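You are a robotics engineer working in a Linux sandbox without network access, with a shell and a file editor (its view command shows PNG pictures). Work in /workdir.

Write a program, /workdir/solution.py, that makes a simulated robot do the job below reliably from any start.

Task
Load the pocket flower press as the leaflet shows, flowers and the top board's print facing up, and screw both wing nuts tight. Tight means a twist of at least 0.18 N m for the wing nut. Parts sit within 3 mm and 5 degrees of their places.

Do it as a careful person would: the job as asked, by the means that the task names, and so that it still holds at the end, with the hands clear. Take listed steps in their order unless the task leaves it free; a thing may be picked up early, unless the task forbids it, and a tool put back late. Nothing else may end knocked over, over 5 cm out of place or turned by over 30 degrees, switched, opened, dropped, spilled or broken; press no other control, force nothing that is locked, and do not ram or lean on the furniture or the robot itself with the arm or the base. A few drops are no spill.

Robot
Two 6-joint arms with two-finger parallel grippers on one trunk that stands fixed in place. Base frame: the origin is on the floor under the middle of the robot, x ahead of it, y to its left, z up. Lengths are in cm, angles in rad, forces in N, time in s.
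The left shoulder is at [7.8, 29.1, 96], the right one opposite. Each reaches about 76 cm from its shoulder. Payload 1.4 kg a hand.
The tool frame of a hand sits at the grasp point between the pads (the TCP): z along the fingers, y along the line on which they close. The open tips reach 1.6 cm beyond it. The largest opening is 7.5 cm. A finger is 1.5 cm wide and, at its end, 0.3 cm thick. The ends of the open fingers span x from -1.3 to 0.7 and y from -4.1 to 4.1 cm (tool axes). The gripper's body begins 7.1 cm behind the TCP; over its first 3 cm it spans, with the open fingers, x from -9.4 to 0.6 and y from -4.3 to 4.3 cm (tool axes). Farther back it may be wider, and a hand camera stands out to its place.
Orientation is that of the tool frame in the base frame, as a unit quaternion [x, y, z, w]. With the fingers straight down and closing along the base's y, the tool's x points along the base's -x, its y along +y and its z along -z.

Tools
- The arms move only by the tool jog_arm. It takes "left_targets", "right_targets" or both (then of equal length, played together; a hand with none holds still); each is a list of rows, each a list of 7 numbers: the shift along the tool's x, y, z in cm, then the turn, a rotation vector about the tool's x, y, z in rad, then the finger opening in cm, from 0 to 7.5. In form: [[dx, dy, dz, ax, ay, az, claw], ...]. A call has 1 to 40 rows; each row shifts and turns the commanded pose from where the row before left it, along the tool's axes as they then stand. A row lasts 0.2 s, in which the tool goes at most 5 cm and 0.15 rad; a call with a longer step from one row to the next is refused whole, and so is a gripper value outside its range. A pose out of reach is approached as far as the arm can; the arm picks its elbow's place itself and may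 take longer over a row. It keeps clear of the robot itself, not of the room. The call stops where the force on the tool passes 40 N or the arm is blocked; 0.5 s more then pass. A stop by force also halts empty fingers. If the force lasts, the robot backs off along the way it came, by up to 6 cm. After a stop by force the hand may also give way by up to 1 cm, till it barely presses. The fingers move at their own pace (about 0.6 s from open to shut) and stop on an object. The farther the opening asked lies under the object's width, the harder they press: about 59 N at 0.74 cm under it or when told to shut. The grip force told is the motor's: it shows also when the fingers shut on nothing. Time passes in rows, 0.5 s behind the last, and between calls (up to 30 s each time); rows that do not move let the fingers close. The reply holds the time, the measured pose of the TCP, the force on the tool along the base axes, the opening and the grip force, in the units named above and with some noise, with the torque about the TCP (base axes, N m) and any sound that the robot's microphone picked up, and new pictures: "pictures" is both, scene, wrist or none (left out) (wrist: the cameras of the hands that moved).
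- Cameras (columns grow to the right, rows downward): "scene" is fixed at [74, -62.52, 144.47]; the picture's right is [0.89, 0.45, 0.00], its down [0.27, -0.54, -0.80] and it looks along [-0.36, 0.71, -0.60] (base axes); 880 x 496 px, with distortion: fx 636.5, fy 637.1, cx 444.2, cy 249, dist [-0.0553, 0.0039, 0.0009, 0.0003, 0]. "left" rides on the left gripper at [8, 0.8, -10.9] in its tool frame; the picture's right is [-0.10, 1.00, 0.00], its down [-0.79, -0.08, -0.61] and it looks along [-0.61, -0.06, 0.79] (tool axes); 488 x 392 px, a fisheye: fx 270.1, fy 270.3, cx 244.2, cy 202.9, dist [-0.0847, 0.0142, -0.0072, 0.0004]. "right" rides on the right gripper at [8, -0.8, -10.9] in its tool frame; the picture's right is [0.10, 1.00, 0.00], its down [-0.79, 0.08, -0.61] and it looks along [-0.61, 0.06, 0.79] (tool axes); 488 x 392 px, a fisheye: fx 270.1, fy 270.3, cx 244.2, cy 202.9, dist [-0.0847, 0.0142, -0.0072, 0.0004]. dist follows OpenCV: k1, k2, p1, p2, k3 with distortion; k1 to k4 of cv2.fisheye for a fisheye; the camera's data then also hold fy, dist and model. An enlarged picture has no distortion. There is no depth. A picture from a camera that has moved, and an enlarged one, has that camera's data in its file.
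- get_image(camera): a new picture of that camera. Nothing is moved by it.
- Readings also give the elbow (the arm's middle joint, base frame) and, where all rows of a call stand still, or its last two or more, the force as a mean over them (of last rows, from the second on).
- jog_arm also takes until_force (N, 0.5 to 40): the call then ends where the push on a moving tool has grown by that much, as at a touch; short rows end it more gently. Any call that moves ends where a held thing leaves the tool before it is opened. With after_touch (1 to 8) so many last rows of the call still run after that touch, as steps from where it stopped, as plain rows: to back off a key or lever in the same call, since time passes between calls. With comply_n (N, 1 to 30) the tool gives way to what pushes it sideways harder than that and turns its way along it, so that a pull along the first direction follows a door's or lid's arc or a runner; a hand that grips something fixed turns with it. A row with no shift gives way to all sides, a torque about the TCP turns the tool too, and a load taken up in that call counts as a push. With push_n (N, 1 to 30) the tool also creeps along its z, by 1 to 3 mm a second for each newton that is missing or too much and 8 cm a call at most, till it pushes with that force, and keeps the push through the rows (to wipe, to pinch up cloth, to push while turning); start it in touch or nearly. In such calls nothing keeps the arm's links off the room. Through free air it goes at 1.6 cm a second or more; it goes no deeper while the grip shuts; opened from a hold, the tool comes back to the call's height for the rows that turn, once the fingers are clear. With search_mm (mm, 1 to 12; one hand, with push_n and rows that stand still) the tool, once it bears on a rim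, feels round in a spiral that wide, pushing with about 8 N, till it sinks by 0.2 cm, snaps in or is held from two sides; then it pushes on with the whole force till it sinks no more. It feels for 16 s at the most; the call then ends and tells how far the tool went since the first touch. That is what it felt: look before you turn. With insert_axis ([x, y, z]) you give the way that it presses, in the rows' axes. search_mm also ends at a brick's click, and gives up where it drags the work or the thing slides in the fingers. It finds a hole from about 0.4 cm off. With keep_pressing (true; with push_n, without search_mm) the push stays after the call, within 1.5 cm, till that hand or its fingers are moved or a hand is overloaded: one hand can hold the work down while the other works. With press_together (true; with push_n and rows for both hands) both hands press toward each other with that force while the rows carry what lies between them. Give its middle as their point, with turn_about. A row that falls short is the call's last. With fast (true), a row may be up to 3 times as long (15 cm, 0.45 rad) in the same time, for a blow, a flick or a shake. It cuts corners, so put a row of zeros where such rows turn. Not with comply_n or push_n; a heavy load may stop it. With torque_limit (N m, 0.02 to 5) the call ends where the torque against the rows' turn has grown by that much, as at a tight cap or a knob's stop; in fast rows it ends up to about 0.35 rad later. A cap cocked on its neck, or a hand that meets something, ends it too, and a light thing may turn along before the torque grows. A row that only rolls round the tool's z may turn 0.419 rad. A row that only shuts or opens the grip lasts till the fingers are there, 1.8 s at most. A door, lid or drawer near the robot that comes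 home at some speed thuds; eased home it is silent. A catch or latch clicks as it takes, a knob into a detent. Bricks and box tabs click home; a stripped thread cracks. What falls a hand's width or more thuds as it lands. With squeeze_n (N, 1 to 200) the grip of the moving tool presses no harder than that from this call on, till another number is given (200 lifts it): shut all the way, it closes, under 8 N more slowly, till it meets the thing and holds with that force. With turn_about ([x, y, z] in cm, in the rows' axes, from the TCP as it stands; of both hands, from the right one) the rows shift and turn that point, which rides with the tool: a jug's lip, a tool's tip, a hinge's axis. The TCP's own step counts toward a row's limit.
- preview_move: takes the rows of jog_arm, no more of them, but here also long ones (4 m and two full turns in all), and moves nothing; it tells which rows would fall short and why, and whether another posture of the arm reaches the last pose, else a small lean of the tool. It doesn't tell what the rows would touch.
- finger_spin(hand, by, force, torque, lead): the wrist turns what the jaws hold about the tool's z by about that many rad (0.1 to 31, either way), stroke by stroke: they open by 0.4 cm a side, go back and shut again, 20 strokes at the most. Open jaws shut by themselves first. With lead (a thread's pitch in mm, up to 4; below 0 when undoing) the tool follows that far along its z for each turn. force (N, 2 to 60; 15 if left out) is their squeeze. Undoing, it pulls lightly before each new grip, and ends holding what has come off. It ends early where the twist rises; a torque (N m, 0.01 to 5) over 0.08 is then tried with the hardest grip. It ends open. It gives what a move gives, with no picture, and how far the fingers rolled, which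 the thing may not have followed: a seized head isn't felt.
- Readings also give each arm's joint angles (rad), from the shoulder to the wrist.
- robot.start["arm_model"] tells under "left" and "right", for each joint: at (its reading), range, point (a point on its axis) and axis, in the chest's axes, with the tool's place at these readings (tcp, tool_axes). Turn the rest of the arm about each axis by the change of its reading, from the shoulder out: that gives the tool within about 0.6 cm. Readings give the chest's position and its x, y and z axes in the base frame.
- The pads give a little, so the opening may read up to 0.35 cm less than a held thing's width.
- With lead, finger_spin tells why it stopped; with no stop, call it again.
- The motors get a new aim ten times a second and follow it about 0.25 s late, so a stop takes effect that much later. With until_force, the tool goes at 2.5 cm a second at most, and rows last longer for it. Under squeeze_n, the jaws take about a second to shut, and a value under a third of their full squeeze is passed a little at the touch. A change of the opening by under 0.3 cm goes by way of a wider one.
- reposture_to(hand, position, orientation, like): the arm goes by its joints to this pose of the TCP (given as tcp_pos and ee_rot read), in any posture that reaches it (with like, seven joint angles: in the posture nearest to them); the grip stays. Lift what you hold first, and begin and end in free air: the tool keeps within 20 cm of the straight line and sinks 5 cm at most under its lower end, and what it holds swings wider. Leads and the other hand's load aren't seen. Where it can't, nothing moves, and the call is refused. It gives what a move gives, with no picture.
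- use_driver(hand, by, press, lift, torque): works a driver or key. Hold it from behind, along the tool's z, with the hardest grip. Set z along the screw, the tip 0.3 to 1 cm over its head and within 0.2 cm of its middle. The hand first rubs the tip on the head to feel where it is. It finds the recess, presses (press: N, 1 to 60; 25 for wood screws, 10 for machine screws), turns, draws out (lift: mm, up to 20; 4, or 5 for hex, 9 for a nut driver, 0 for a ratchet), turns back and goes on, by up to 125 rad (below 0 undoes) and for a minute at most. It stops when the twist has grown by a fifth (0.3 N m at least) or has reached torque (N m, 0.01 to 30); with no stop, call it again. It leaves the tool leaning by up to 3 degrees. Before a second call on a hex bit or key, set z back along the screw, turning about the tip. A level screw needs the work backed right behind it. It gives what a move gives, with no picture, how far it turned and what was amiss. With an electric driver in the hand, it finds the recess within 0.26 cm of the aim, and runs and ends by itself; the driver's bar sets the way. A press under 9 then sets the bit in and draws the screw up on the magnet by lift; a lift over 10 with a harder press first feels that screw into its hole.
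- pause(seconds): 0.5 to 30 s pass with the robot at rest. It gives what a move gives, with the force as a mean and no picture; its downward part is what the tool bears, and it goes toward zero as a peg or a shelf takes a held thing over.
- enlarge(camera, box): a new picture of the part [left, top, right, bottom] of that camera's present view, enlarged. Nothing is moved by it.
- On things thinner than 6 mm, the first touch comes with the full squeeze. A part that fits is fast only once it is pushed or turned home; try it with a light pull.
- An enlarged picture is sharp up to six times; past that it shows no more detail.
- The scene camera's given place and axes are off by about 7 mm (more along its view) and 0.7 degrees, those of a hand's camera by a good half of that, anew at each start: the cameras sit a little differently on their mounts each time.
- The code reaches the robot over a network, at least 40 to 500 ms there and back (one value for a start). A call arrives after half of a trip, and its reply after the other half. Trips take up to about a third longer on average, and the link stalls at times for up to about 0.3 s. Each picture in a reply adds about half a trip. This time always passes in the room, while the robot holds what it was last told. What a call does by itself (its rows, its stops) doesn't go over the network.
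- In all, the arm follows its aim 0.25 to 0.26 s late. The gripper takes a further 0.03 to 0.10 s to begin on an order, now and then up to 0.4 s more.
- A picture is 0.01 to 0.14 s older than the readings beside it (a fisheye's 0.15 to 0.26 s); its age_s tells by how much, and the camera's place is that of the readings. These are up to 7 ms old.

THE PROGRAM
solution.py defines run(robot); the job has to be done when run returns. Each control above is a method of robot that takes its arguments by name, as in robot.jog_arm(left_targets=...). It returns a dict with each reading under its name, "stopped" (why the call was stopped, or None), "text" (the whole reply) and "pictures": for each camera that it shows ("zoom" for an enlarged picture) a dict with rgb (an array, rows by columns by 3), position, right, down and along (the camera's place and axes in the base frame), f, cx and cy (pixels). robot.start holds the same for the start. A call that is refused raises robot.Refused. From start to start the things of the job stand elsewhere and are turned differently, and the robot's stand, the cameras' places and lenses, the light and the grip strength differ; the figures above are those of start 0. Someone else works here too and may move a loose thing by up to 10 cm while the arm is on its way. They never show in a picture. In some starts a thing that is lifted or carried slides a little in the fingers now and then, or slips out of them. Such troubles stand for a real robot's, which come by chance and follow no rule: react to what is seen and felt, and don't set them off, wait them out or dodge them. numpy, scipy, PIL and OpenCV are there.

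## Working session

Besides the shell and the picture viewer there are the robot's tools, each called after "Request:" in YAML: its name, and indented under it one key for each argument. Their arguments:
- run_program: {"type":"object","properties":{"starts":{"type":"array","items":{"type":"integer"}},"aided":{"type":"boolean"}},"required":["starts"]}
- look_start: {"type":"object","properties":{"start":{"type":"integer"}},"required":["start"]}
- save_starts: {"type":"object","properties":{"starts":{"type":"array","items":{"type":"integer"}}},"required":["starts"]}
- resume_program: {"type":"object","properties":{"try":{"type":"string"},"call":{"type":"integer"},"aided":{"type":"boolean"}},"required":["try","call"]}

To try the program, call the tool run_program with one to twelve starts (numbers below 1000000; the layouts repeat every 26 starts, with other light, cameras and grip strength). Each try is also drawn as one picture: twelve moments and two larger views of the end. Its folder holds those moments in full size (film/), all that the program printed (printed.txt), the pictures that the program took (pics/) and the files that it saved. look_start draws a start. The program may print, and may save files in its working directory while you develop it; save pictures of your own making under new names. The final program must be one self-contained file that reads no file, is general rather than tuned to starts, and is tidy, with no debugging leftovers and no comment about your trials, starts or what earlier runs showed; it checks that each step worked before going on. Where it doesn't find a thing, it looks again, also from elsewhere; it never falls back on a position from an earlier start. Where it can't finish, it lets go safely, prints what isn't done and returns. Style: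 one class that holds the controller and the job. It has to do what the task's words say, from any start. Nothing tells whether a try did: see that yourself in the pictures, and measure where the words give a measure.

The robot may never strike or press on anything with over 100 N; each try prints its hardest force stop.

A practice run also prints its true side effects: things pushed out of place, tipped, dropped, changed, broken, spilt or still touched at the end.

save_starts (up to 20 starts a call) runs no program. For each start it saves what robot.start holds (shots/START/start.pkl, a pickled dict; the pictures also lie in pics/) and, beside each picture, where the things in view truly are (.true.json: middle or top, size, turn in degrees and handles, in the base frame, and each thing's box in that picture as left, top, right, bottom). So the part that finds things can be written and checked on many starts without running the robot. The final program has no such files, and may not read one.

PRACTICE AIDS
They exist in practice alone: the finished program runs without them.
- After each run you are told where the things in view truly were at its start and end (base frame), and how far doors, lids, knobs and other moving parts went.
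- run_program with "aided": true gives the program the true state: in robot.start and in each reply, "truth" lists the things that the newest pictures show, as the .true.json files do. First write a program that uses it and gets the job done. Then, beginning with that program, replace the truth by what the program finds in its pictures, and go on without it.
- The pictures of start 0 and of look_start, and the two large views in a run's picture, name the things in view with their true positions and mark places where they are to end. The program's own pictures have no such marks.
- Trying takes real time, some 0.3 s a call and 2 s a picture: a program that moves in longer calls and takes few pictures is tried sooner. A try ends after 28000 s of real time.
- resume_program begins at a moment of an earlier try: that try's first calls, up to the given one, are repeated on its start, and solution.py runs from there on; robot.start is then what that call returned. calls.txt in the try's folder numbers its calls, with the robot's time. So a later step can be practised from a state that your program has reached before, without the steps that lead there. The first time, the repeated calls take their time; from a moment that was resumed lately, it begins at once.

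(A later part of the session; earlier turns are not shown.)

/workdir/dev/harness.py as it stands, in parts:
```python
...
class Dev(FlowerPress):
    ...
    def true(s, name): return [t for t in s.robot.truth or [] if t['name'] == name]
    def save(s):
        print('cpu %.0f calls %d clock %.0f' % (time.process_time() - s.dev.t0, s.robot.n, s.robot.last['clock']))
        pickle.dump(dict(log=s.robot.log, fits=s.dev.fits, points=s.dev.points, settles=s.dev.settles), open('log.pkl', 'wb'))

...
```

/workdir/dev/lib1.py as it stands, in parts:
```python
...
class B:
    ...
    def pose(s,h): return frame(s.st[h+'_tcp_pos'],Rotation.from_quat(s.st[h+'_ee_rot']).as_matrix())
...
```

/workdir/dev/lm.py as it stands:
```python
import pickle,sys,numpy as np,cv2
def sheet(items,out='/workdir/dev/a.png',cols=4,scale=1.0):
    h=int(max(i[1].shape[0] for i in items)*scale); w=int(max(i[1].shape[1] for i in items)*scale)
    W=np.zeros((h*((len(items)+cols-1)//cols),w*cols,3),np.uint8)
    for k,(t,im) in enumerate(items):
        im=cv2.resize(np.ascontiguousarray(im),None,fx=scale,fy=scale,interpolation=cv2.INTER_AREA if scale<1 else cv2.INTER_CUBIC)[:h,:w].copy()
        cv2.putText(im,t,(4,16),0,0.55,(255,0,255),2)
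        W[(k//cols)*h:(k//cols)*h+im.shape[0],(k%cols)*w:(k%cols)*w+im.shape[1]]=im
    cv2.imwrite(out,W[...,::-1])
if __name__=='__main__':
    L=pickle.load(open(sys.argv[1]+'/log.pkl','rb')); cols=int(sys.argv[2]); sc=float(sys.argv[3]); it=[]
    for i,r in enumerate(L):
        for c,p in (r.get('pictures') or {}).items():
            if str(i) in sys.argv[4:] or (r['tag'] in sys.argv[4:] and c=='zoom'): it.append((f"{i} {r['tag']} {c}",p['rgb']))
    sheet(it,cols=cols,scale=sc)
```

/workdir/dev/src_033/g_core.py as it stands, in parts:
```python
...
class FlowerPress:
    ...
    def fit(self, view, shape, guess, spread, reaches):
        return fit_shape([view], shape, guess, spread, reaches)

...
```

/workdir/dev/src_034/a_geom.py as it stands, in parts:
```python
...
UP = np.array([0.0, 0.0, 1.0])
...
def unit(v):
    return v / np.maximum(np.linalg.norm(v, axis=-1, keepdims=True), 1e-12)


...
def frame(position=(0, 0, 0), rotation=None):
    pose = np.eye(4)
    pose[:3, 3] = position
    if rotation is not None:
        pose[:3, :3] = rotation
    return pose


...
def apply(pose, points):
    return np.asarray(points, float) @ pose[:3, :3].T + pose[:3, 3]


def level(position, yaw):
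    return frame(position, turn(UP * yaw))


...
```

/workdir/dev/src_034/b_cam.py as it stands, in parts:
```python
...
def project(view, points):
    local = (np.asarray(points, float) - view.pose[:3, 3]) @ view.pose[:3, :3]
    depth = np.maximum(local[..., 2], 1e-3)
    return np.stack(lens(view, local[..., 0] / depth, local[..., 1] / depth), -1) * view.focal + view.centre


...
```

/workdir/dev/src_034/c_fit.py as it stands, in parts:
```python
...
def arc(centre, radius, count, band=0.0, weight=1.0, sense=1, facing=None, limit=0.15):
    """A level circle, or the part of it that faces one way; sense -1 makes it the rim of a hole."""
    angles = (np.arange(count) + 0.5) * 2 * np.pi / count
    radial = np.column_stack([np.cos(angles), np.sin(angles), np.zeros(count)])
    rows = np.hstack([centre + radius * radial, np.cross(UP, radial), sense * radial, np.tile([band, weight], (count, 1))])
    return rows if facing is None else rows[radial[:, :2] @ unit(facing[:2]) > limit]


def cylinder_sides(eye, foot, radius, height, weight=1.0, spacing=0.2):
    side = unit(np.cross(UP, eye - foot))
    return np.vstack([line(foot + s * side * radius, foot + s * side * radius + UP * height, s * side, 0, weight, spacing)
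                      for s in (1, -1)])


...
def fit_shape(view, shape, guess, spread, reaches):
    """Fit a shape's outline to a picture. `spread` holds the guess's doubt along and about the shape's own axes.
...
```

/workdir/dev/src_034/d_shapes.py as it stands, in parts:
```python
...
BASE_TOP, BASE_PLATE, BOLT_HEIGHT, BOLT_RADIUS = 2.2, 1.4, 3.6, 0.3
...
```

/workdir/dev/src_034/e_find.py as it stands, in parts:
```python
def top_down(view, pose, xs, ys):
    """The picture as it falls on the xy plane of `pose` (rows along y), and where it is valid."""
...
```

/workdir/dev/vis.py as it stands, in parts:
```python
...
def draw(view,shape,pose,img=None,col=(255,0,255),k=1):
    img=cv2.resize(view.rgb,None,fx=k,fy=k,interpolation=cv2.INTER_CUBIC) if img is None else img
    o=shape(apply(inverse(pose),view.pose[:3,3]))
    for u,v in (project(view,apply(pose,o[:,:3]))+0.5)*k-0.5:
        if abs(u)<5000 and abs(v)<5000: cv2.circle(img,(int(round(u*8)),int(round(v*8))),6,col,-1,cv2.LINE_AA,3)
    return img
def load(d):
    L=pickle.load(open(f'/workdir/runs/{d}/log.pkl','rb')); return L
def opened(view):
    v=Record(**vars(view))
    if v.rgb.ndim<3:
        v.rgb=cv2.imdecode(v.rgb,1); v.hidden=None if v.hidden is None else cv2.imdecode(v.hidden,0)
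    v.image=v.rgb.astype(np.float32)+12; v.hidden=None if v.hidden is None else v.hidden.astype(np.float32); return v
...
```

View /workdir/dev/a.png

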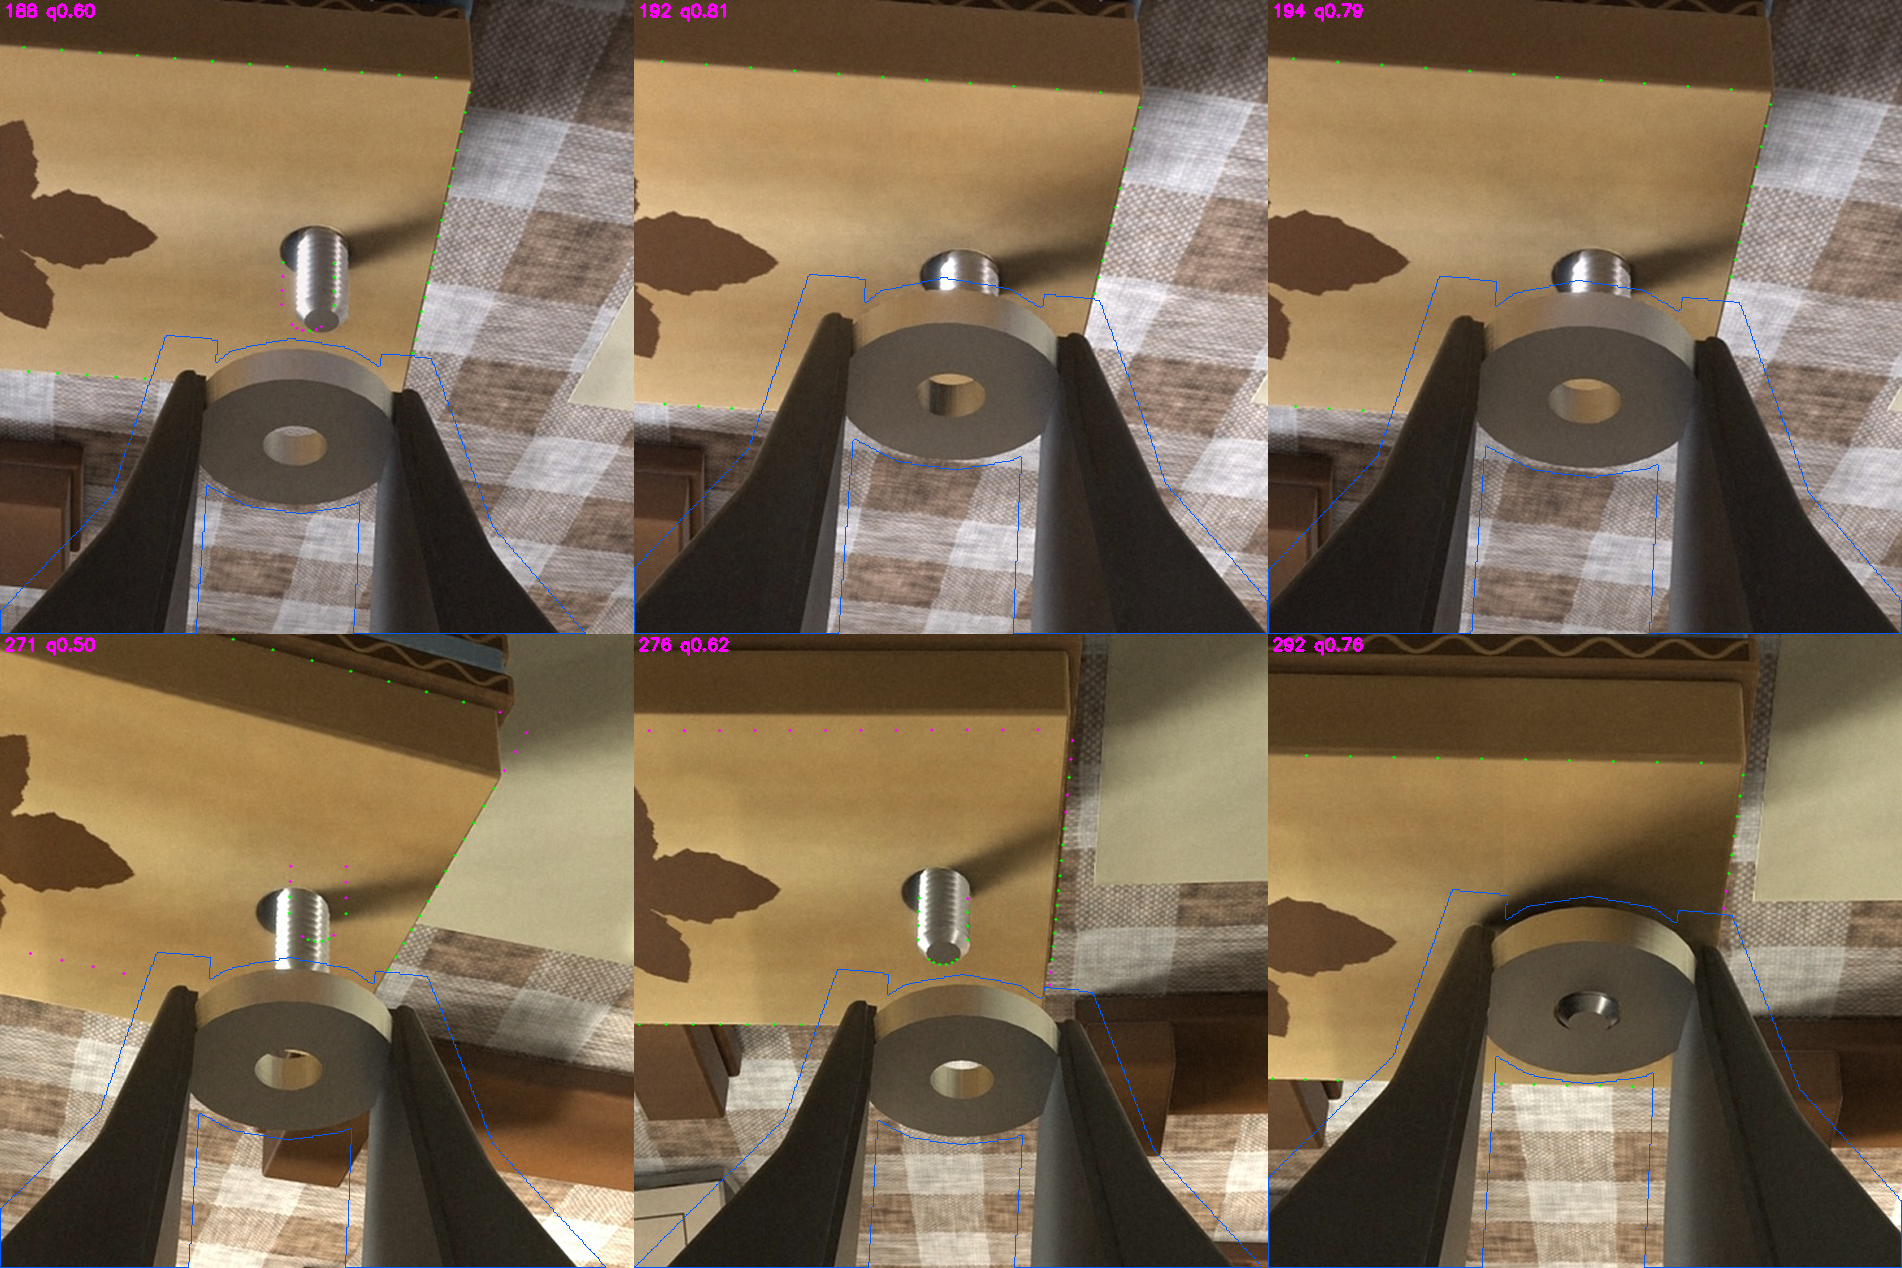

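```bash
cd /workdir/dev; cat > t56.py <<'E'
from vis import *
import os
def bare_bolt(eye,length=1.0):
    sides=cylinder_sides(eye,-UP*length,BOLT_RADIUS,length-0.15,1.0,0.07)
    return np.vstack([sides,arc(np.zeros(3),0.19,20,0,1.0)])
rows=[]; it=[]
for run in sorted(r for r in os.listdir('../runs') if r[:3] in sys.argv[1:]):
    L=load(run); tr={r['n']:r.get('truth') for r in L['log']}; by={}
    for f in L['fits']:
        if f.who.split('/')[1]=='see_part_at_bolt': by.setdefault(f.n,[]).append(f)
    for n,fs in by.items():
        if fs[-1].reaches!=(30,10,4) or len(fs)<2 or not tr.get(n): continue
        part,tgt=fs[-2].fit,fs[-1].fit
        T=tr[n]; b=[t for t in T if t['name']=='pocket press base']; p=[t for t in T if t['name']=='thick washer']
        if not b or not p: continue
        P=level([*b[0]['centre'][:2],78.2],np.radians(b[0]['yaw'])); pc=part.pose[:3,3]
        p=min(p,key=lambda t:np.linalg.norm(np.array(t['centre'])-pc)); true=np.array(p['centre'])+UP*.2
        if true[2]<82.9: continue
        tt=min((apply(P,(e*6.6,0,3.6)) for e in(-1,1)),key=lambda x:np.linalg.norm(x-pc))
        v=opened(fs[-1].view); eye=v.pose[:3,3]; h=unit((eye-pc)*[1,1,0]); R=np.array([h,np.cross(UP,h)])
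        near=lambda pose: min((apply(pose,(e*6.6,0,3.6)) for e in(-1,1)),key=lambda x:np.linalg.norm(x-pc))
        plane=lambda x: eye+(x-eye)*(81.8-eye[2])/(x-eye)[2]
        t0=plane(near(tgt.pose)); g=near(fs[-1].guess)
        f1=fit_shape(v,bare_bolt,frame(t0),[.3,.3,.01,.01,.01,.001],(40,10,4))
        f2=fit_shape(v,bare_bolt,frame(plane(g)),[.4,.4,.01,.01,.01,.001],(60,10,4))
        err=lambda t: 10*R@((pc-t)-(true-tt))
        rows.append((run[:3]+run[9:],n,err(t0),err(f1.pose[:3,3]),err(f2.pose[:3,3]),tgt.quality,f1.quality,f2.quality,f1.shown,true[2]-82.2))
        if len(it)<24 and (len(rows)%2 or f1.quality<.6):
            im=draw(v,bare_bolt,f1.pose,k=2); u=(project(v,f1.pose[:3,3])*2).astype(int); it.append(('%s %d q%.2f'%(rows[-1][0],n,f1.quality),np.pad(im,((200,200),(200,200),(0,0)))[u[1]+20:u[1]+300,u[0]+60:u[0]+340]))
for j in (2,3,4):
    e=np.array([r[j] for r in rows]); print(len(e),'mean',e.mean(0),'sd',e.std(0),'p90',np.percentile(np.abs(e),90,0))
for r in rows: print(*r[:2],*[x.round(1) for x in r[2:5]],*['%.2f'%x for x in r[5:]])
sheet(it,cols=6)
E
python t56.py 033 034
```

```text
58 mean [-0.13 -0.02] sd [1.75 0.62] p90 [2.53 0.88]
58 mean [-0.15  0.09] sd [1.77 0.53] p90 [2.59 0.72]
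58 mean [-0.21  0.08] sd [1.84 0.45] p90 [2.72 0.75]
03326 180 [-2.3 -0.7] [-2.2 -0.5] [-2.2 -0.5] 0.78 0.92 0.92 1.00 1.70
03326 192 [-2.7 -0.4] [-2.6 -0.3] [-2.6 -0.3] 0.77 0.95 0.95 1.00 0.80
03326 210 [ 2.2 -1. ] [ 2.2 -1. ] [ 2.2 -1.1] 0.70 0.86 0.86 1.00 1.20
03327 187 [-1.  -0.8] [-0.7 -0.7] [-0.7 -0.7] 0.86 0.90 0.90 1.00 1.60
03327 222 [ 0.1 -0.7] [ 0.1 -0.7] [-1.6  0.2] 0.79 0.00 0.98 0.00 0.90
03328 173 [-2.3  0.8] [-2.   0.7] [-2.   0.7] 0.82 0.88 0.88 1.00 1.60
03328 185 [-2.5  1. ] [-2.2  0.9] [-2.2  0.9] 0.77 0.77 0.77 0.89 0.70
03328 209 [0.7 0.8] [0.7 0.7] [0.7 0.7] 0.80 0.80 0.80 0.91 1.20
03330 218 [-1.2  0.3] [-1.   0.2] [-1.   0.2] 0.86 0.94 0.93 1.00 1.60
03330 238 [-0.2  0.1] [3.8 0.1] [3.9 0.1] 0.78 0.96 0.96 0.32 1.30
03332 183 [-1.2  0.5] [2.6 0.6] [-1.1  0.6] 0.82 0.64 0.73 1.00 1.50
03332 205 [ 1.1 -0.1] [1.6 0. ] [1.5 0. ] 0.73 0.84 0.84 1.00 1.30
03332 247 [3.2 0.4] [3.5 0.6] [3.5 0.6] 0.77 0.90 0.90 1.00 0.80
03333 183 [-2.1  0.1] [-2.1  0.1] [-5.1 -0.1] 0.89 0.85 0.63 1.00 1.40
03333 205 [-1.5  0.4] [-1.4  0.6] [-1.4  0.6] 0.79 0.88 0.88 1.00 1.40
03334 154 [-1.5 -0.1] [-1.2 -0.1] [-1.3 -0.1] 0.89 0.89 0.89 1.00 1.50
03334 179 [ 1.4 -1. ] [ 0.2 -1. ] [-2.  -0.9] 0.86 0.95 0.75 0.55 0.90
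03334 200 [ 2.4 -0.1] [ 2.4 -0.1] [ 2.4 -0.1] 0.89 0.88 0.88 1.00 0.80
03336 156 [-0.9  0.3] [-0.8  0.3] [-0.8  0.3] 0.76 0.80 0.80 1.00 1.40
03336 177 [1.5 0.6] [1.6 0.7] [5.3 0.9] 0.77 0.64 0.58 1.00 1.20
03343 203 [-0.7 -0. ] [-0.6 -0. ] [-0.6 -0. ] 0.85 0.85 0.85 1.00 1.50
03343 228 [ 2.2 -0.1] [-0.5 -0.1] [-1.4 -0. ] 0.87 0.76 0.68 0.82 1.30
03343 240 [ 2.5 -0.3] [-0.5 -0.3] [-0.5 -0.3] 0.86 0.75 0.75 0.93 0.80
03349 148 [-1.2  0.1] [-1.1  0.1] [-1.1  0.1] 0.77 0.89 0.89 1.00 1.30
03349 173 [0.9 0. ] [1.1 0.1] [1.1 0.1] 0.78 0.91 0.91 1.00 1.40
03351 186 [0.  0.1] [0.1 0.1] [0.1 0.1] 0.81 0.87 0.87 1.00 1.50
03351 205 [0.5 0.6] [0.6 0.6] [0.5 0.6] 0.89 0.88 0.88 1.00 1.30
03454 213 [-1.8  0.4] [-1.6  0.5] [-1.6  0.5] 0.78 0.92 0.92 1.00 1.60
03454 239 [ 0.9 -0.5] [ 0.9 -0.5] [ 0.9 -0.5] 0.71 0.91 0.91 1.00 1.30
03454 250 [ 2.3 -0. ] [ 2.3 -0. ] [ 2.3 -0. ] 0.74 0.91 0.91 1.00 0.90
03454 258 [ 3.1 -0.2] [ 3.  -0.2] [ 3.  -0.2] 0.73 0.88 0.88 1.00 0.70
03455 162 [-1.2  0.3] [-1.1  0.4] [-1.1  0.4] 0.65 0.92 0.92 1.00 1.40
03455 191 [-0.  -0.2] [ 0.1 -0.2] [ 0.1 -0.2] 0.83 0.88 0.88 1.00 1.30
03457 156 [-1.3  0. ] [-1.4  0.6] [-1.4  0.6] 0.56 0.88 0.88 1.00 1.50
03457 177 [ 0.5 -0.4] [-1.9  0.4] [-1.9  0.4] 0.74 0.75 0.75 0.82 1.20
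03459 195 [ 0.4 -0.2] [ 0.6 -0.1] [ 0.6 -0.1] 0.74 0.92 0.92 1.00 1.40
03459 230 [0.2 0.1] [0.2 0. ] [0.2 0. ] 0.80 0.87 0.87 1.00 1.30
03461 177 [1.3 0.2] [1.4 0.2] [1.4 0.2] 0.72 0.91 0.91 0.93 1.30
03461 199 [ 0.6 -0. ] [ 0.7 -0.2] [ 0.7 -0.2] 0.77 0.76 0.76 1.00 1.40
03463 196 [-1.8 -0.2] [-1.4 -0.1] [-1.4 -0.1] 0.79 0.87 0.87 1.00 1.50
03463 228 [-1.3 -0.2] [-1.7 -0.2] [-1.8 -0.2] 0.66 0.76 0.77 0.89 1.30
03464 159 [-0.2 -0.8] [-0.  -0.8] [-0.  -0.8] 0.83 0.92 0.92 1.00 1.50
03464 181 [ 1.2 -0.4] [ 1.2 -0.4] [ 1.2 -0.4] 0.80 0.87 0.87 0.73 1.20
03464 205 [ 1.1 -0.3] [ 1.2 -0.4] [ 1.2 -0.4] 0.83 0.91 0.91 1.00 0.70
03465 247 [0.  0.1] [0.3 0.1] [0.3 0.1] 0.83 0.88 0.88 0.82 1.30
03465 271 [-6.   2.4] [-5.9  2.3] [-1.4  0.8] 0.50 0.36 0.72 1.00 1.10
03465 276 [1.  0.3] [1.  0.3] [1.  0.3] 0.62 0.88 0.87 1.00 1.30
03465 441 [ 2.  -0.3] [-0.5  0.6] [-0.5  0.6] 0.75 0.76 0.76 0.84 1.10
03466 196 [-1.8  0.6] [-1.6  0.5] [-1.6  0.5] 0.86 0.84 0.82 0.91 1.30
03466 202 [-2.3  0. ] [-2.  0.] [-2.  0.] 0.84 0.87 0.87 0.66 0.80
03466 228 [ 1.4 -0. ] [ 1.4 -0.1] [ 1.4 -0.1] 0.89 0.83 0.83 1.00 1.50
03468 168 [-1.9  0.4] [-1.7  0.4] [-1.7  0.4] 0.82 0.87 0.87 1.00 1.60
03468 188 [ 0.1 -1.7] [ 0.3 -0. ] [ 0.3 -0. ] 0.60 0.89 0.89 1.00 1.40
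03468 325 [ 0.5 -1.8] [-2.  -0.2] [-2.  -0.2] 0.75 0.70 0.72 0.93 1.00
03471 181 [ 0.  -0.5] [ 0.  -0.3] [ 0.  -0.3] 0.79 0.89 0.89 1.00 1.70
03471 210 [ 0.5 -0.2] [0.8 0. ] [0.7 0. ] 0.80 0.79 0.79 1.00 1.50
03477 173 [-3.3  0.1] [-3.1  0.2] [-3.1  0.2] 0.85 0.84 0.84 1.00 1.40
03477 202 [0.4 0.7] [0.4 0.7] [0.4 0.7] 0.89 0.86 0.86 1.00 1.30
```

View /workdir/dev/a.png

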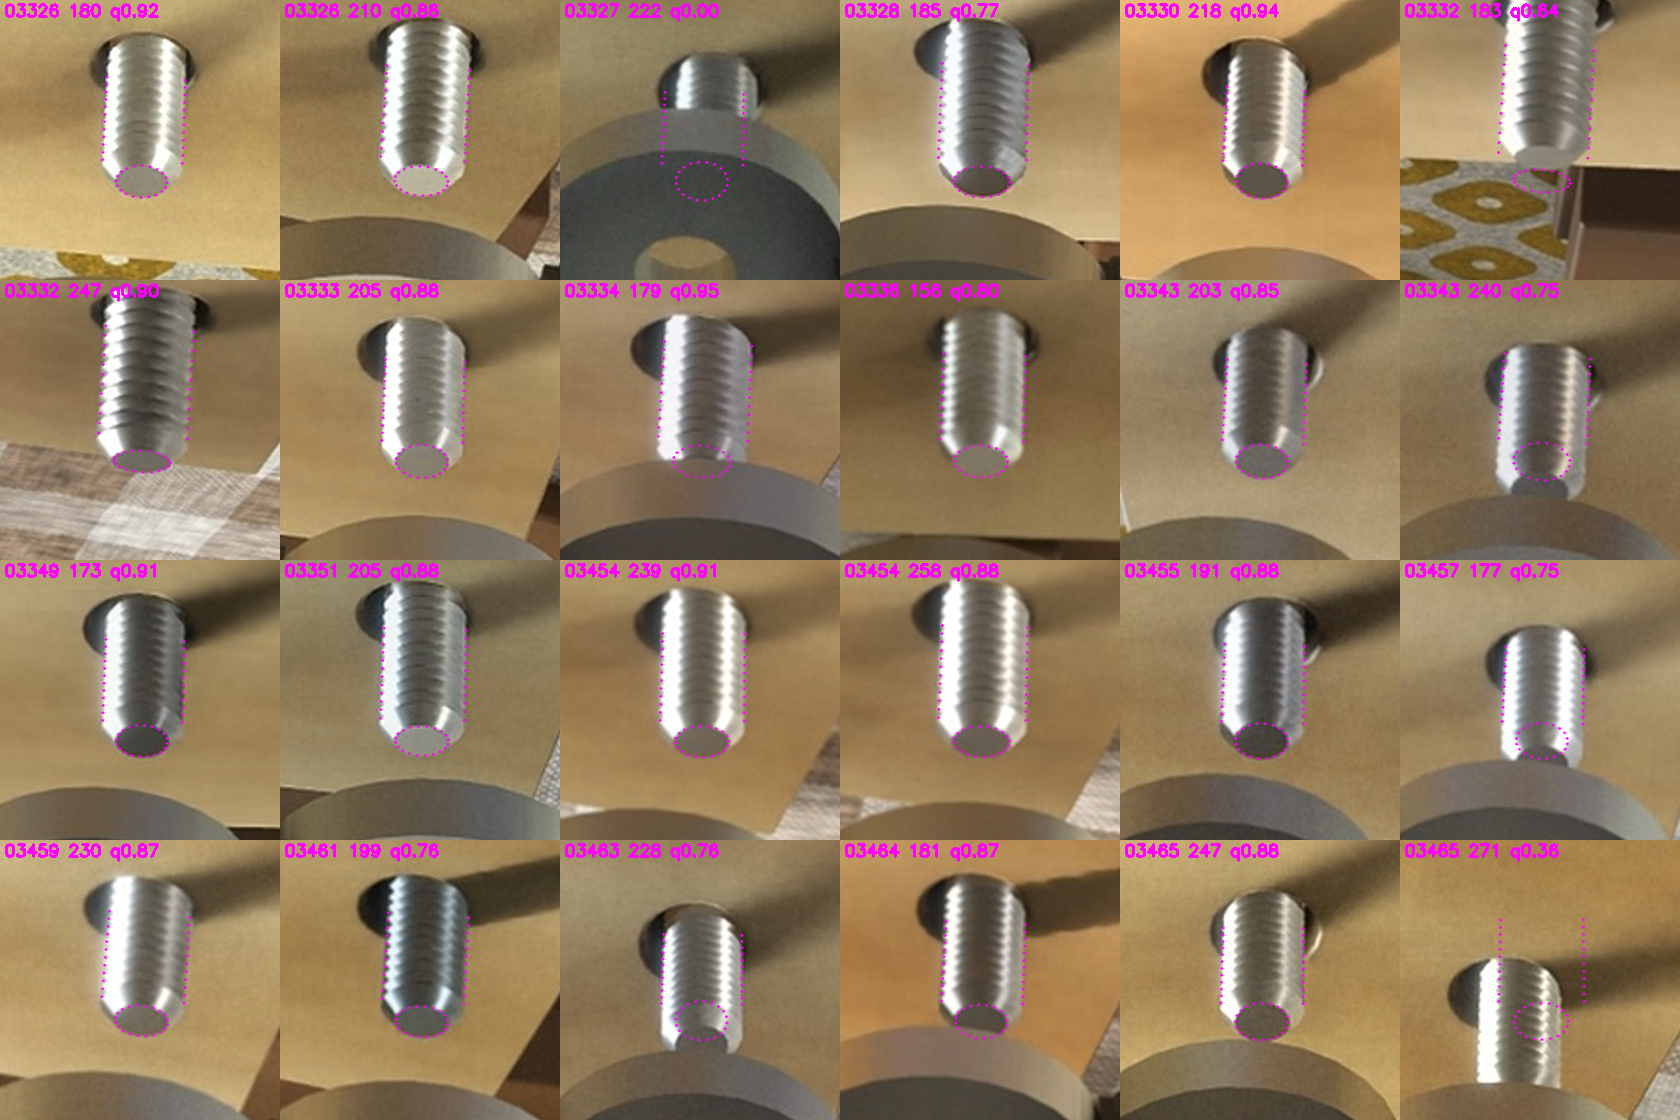

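```bash
cd /workdir/dev; cat > t57.py <<'E'
from vis import *
import os
it=[]; acc=[]
xs,ys=np.arange(-8.2,8.201,.02),np.arange(-2.8,2.801,.02)
for run in sorted(r for r in os.listdir('../runs') if r[:3] in sys.argv[1:]):
    L=load(run); P=L['points']
    if 's6' not in P: continue
    fs=[f for f in L['fits'] if P['s5'][0]<f.n<P['s6'][0] and f.who.endswith('sight_card') and f.fit.quality>.75]
    if not fs: continue
    f=fs[-1]; v=opened(f.view); p,valid=top_down(v,f.fit.pose,xs,ys)
    g=p[...,0]; g=g-np.median(g[valid&(np.abs(ys)<2.4)[:,None]&(np.abs(xs)<7.5)[None]]); acc.append(np.where(valid,g,np.nan))
    if len(it)<4: it.append((run,np.dstack([np.clip(200+150*g,0,255).astype(np.uint8)]*3)))
m=np.nanmedian(acc,0); np.save('leaf.npy',m); print(len(acc))
sym=np.nanmean([m,m[::-1],m[:,::-1],m[::-1,::-1]],0)
for name,g in(('median',m),('sym',sym)): it.append((name,np.dstack([np.clip(200+150*np.nan_to_num(g),0,255).astype(np.uint8)]*3)))
sheet(it,cols=2)
E
python t57.py 033 034 2>&1 | tail -1
```

```text
19
```

View /workdir/dev/a.png

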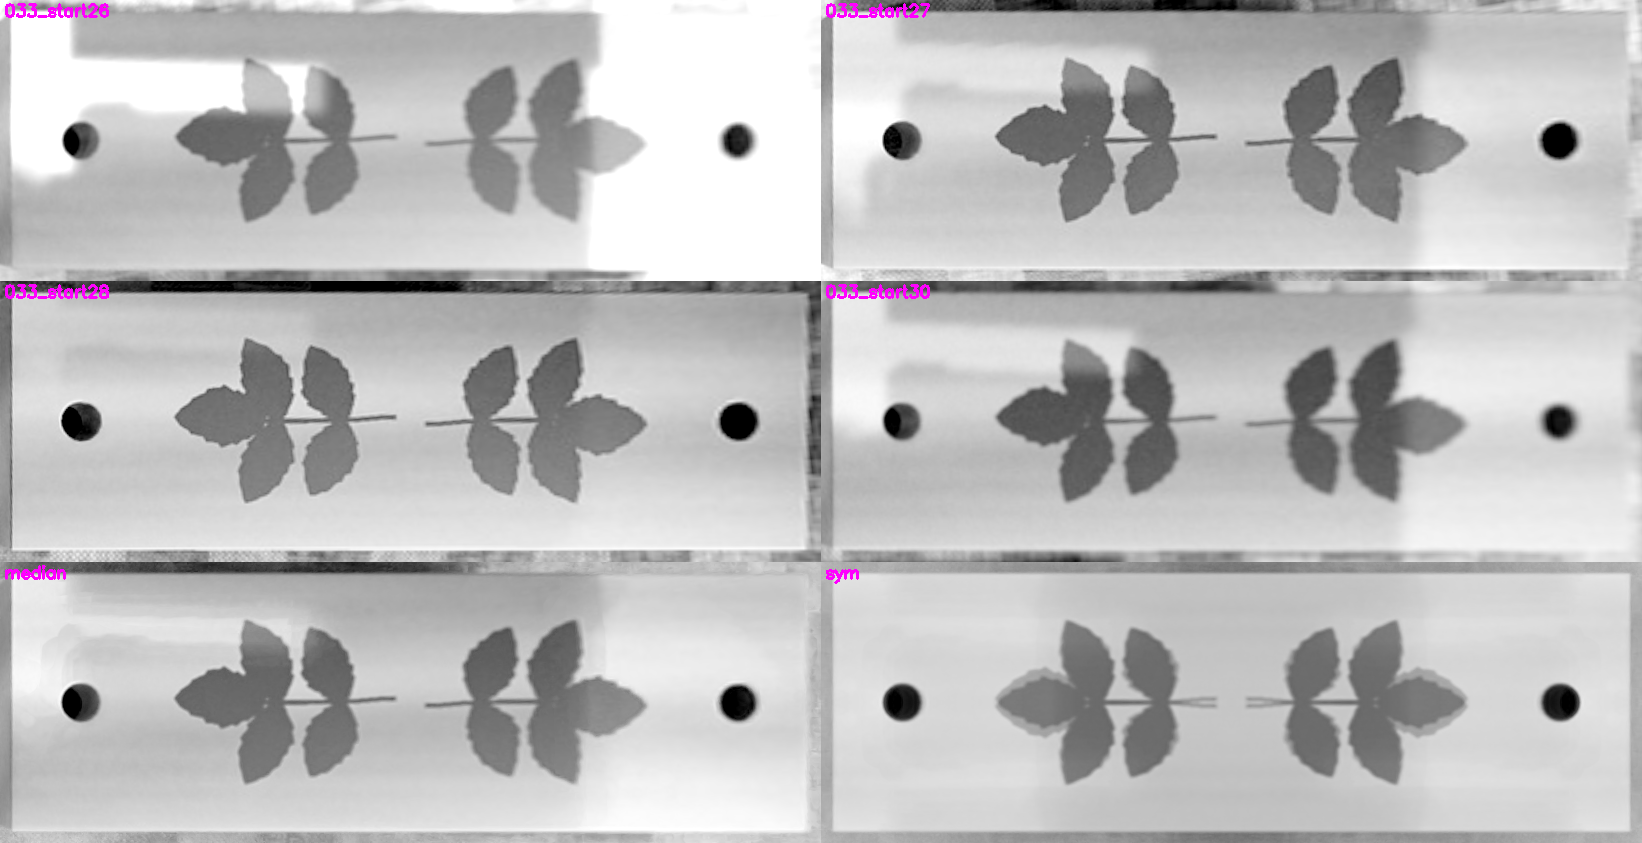

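```bash
cd /workdir/dev; python - <<'E'
import numpy as np,cv2
m=np.load('leaf.npy'); xs,ys=np.arange(-8.2,8.201,.02),np.arange(-2.8,2.801,.02)
g=np.nan_to_num(np.nanmean([m,m[::-1,::-1]],0)).astype(np.float32); g=cv2.GaussianBlur(g,(0,0),2)
bg=cv2.dilate(g,np.ones((81,1))); b=((g-bg)<-.27).astype(np.uint8); b[:,xs<.9]=0; b[:,xs>5.2]=0; b[np.abs(ys)>2]=0
b=cv2.morphologyEx(b,cv2.MORPH_OPEN,np.ones((3,3)))
c,_=cv2.findContours(b,cv2.RETR_EXTERNAL,cv2.CHAIN_APPROX_NONE)
for k in c:
    if len(k)>50: p=cv2.approxPolyDP(k,2.2,True)[:,0]; print([(round(float(xs[a]),2),round(float(ys[b_]),2)) for a,b_ in p])
E
```

```text
[(2.44, 0.28), (2.34, 0.44), (2.34, 0.76), (2.44, 1.1), (2.82, 1.44), (3.28, 1.6), (3.42, 1.1), (3.4, 0.76), (3.22, 0.8), (2.94, 0.68)]
[(1.2, 0.2), (1.14, 0.54), (1.28, 1.02), (1.68, 1.38), (2.0, 1.46), (2.14, 1.14), (2.18, 0.52), (1.98, 0.26), (1.66, 0.16), (1.64, 0.54)]
[(2.44, -0.04), (1.82, -0.04), (1.78, 0.02), (2.4, 0.04)]
[(3.7, -0.5), (3.48, -0.46), (3.26, -0.3), (3.26, 0.4), (3.46, 0.62), (3.76, 0.72), (4.04, 0.66), (4.34, 0.48), (4.66, 0.18), (4.7, 0.02), (4.38, -0.26)]
[(1.98, -1.48), (1.66, -1.4), (1.2, -1.02), (1.06, -0.76), (1.08, -0.4), (1.18, -0.24), (1.64, -0.6), (1.66, -0.2), (1.98, -0.36), (2.14, -0.78), (2.12, -1.2)]
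[(3.28, -1.62), (2.88, -1.48), (2.64, -1.28), (2.34, -0.82), (2.34, -0.5), (2.46, -0.28), (2.86, -0.68), (3.22, -0.82), (3.26, -0.64), (3.38, -0.7), (3.42, -1.26)]
```

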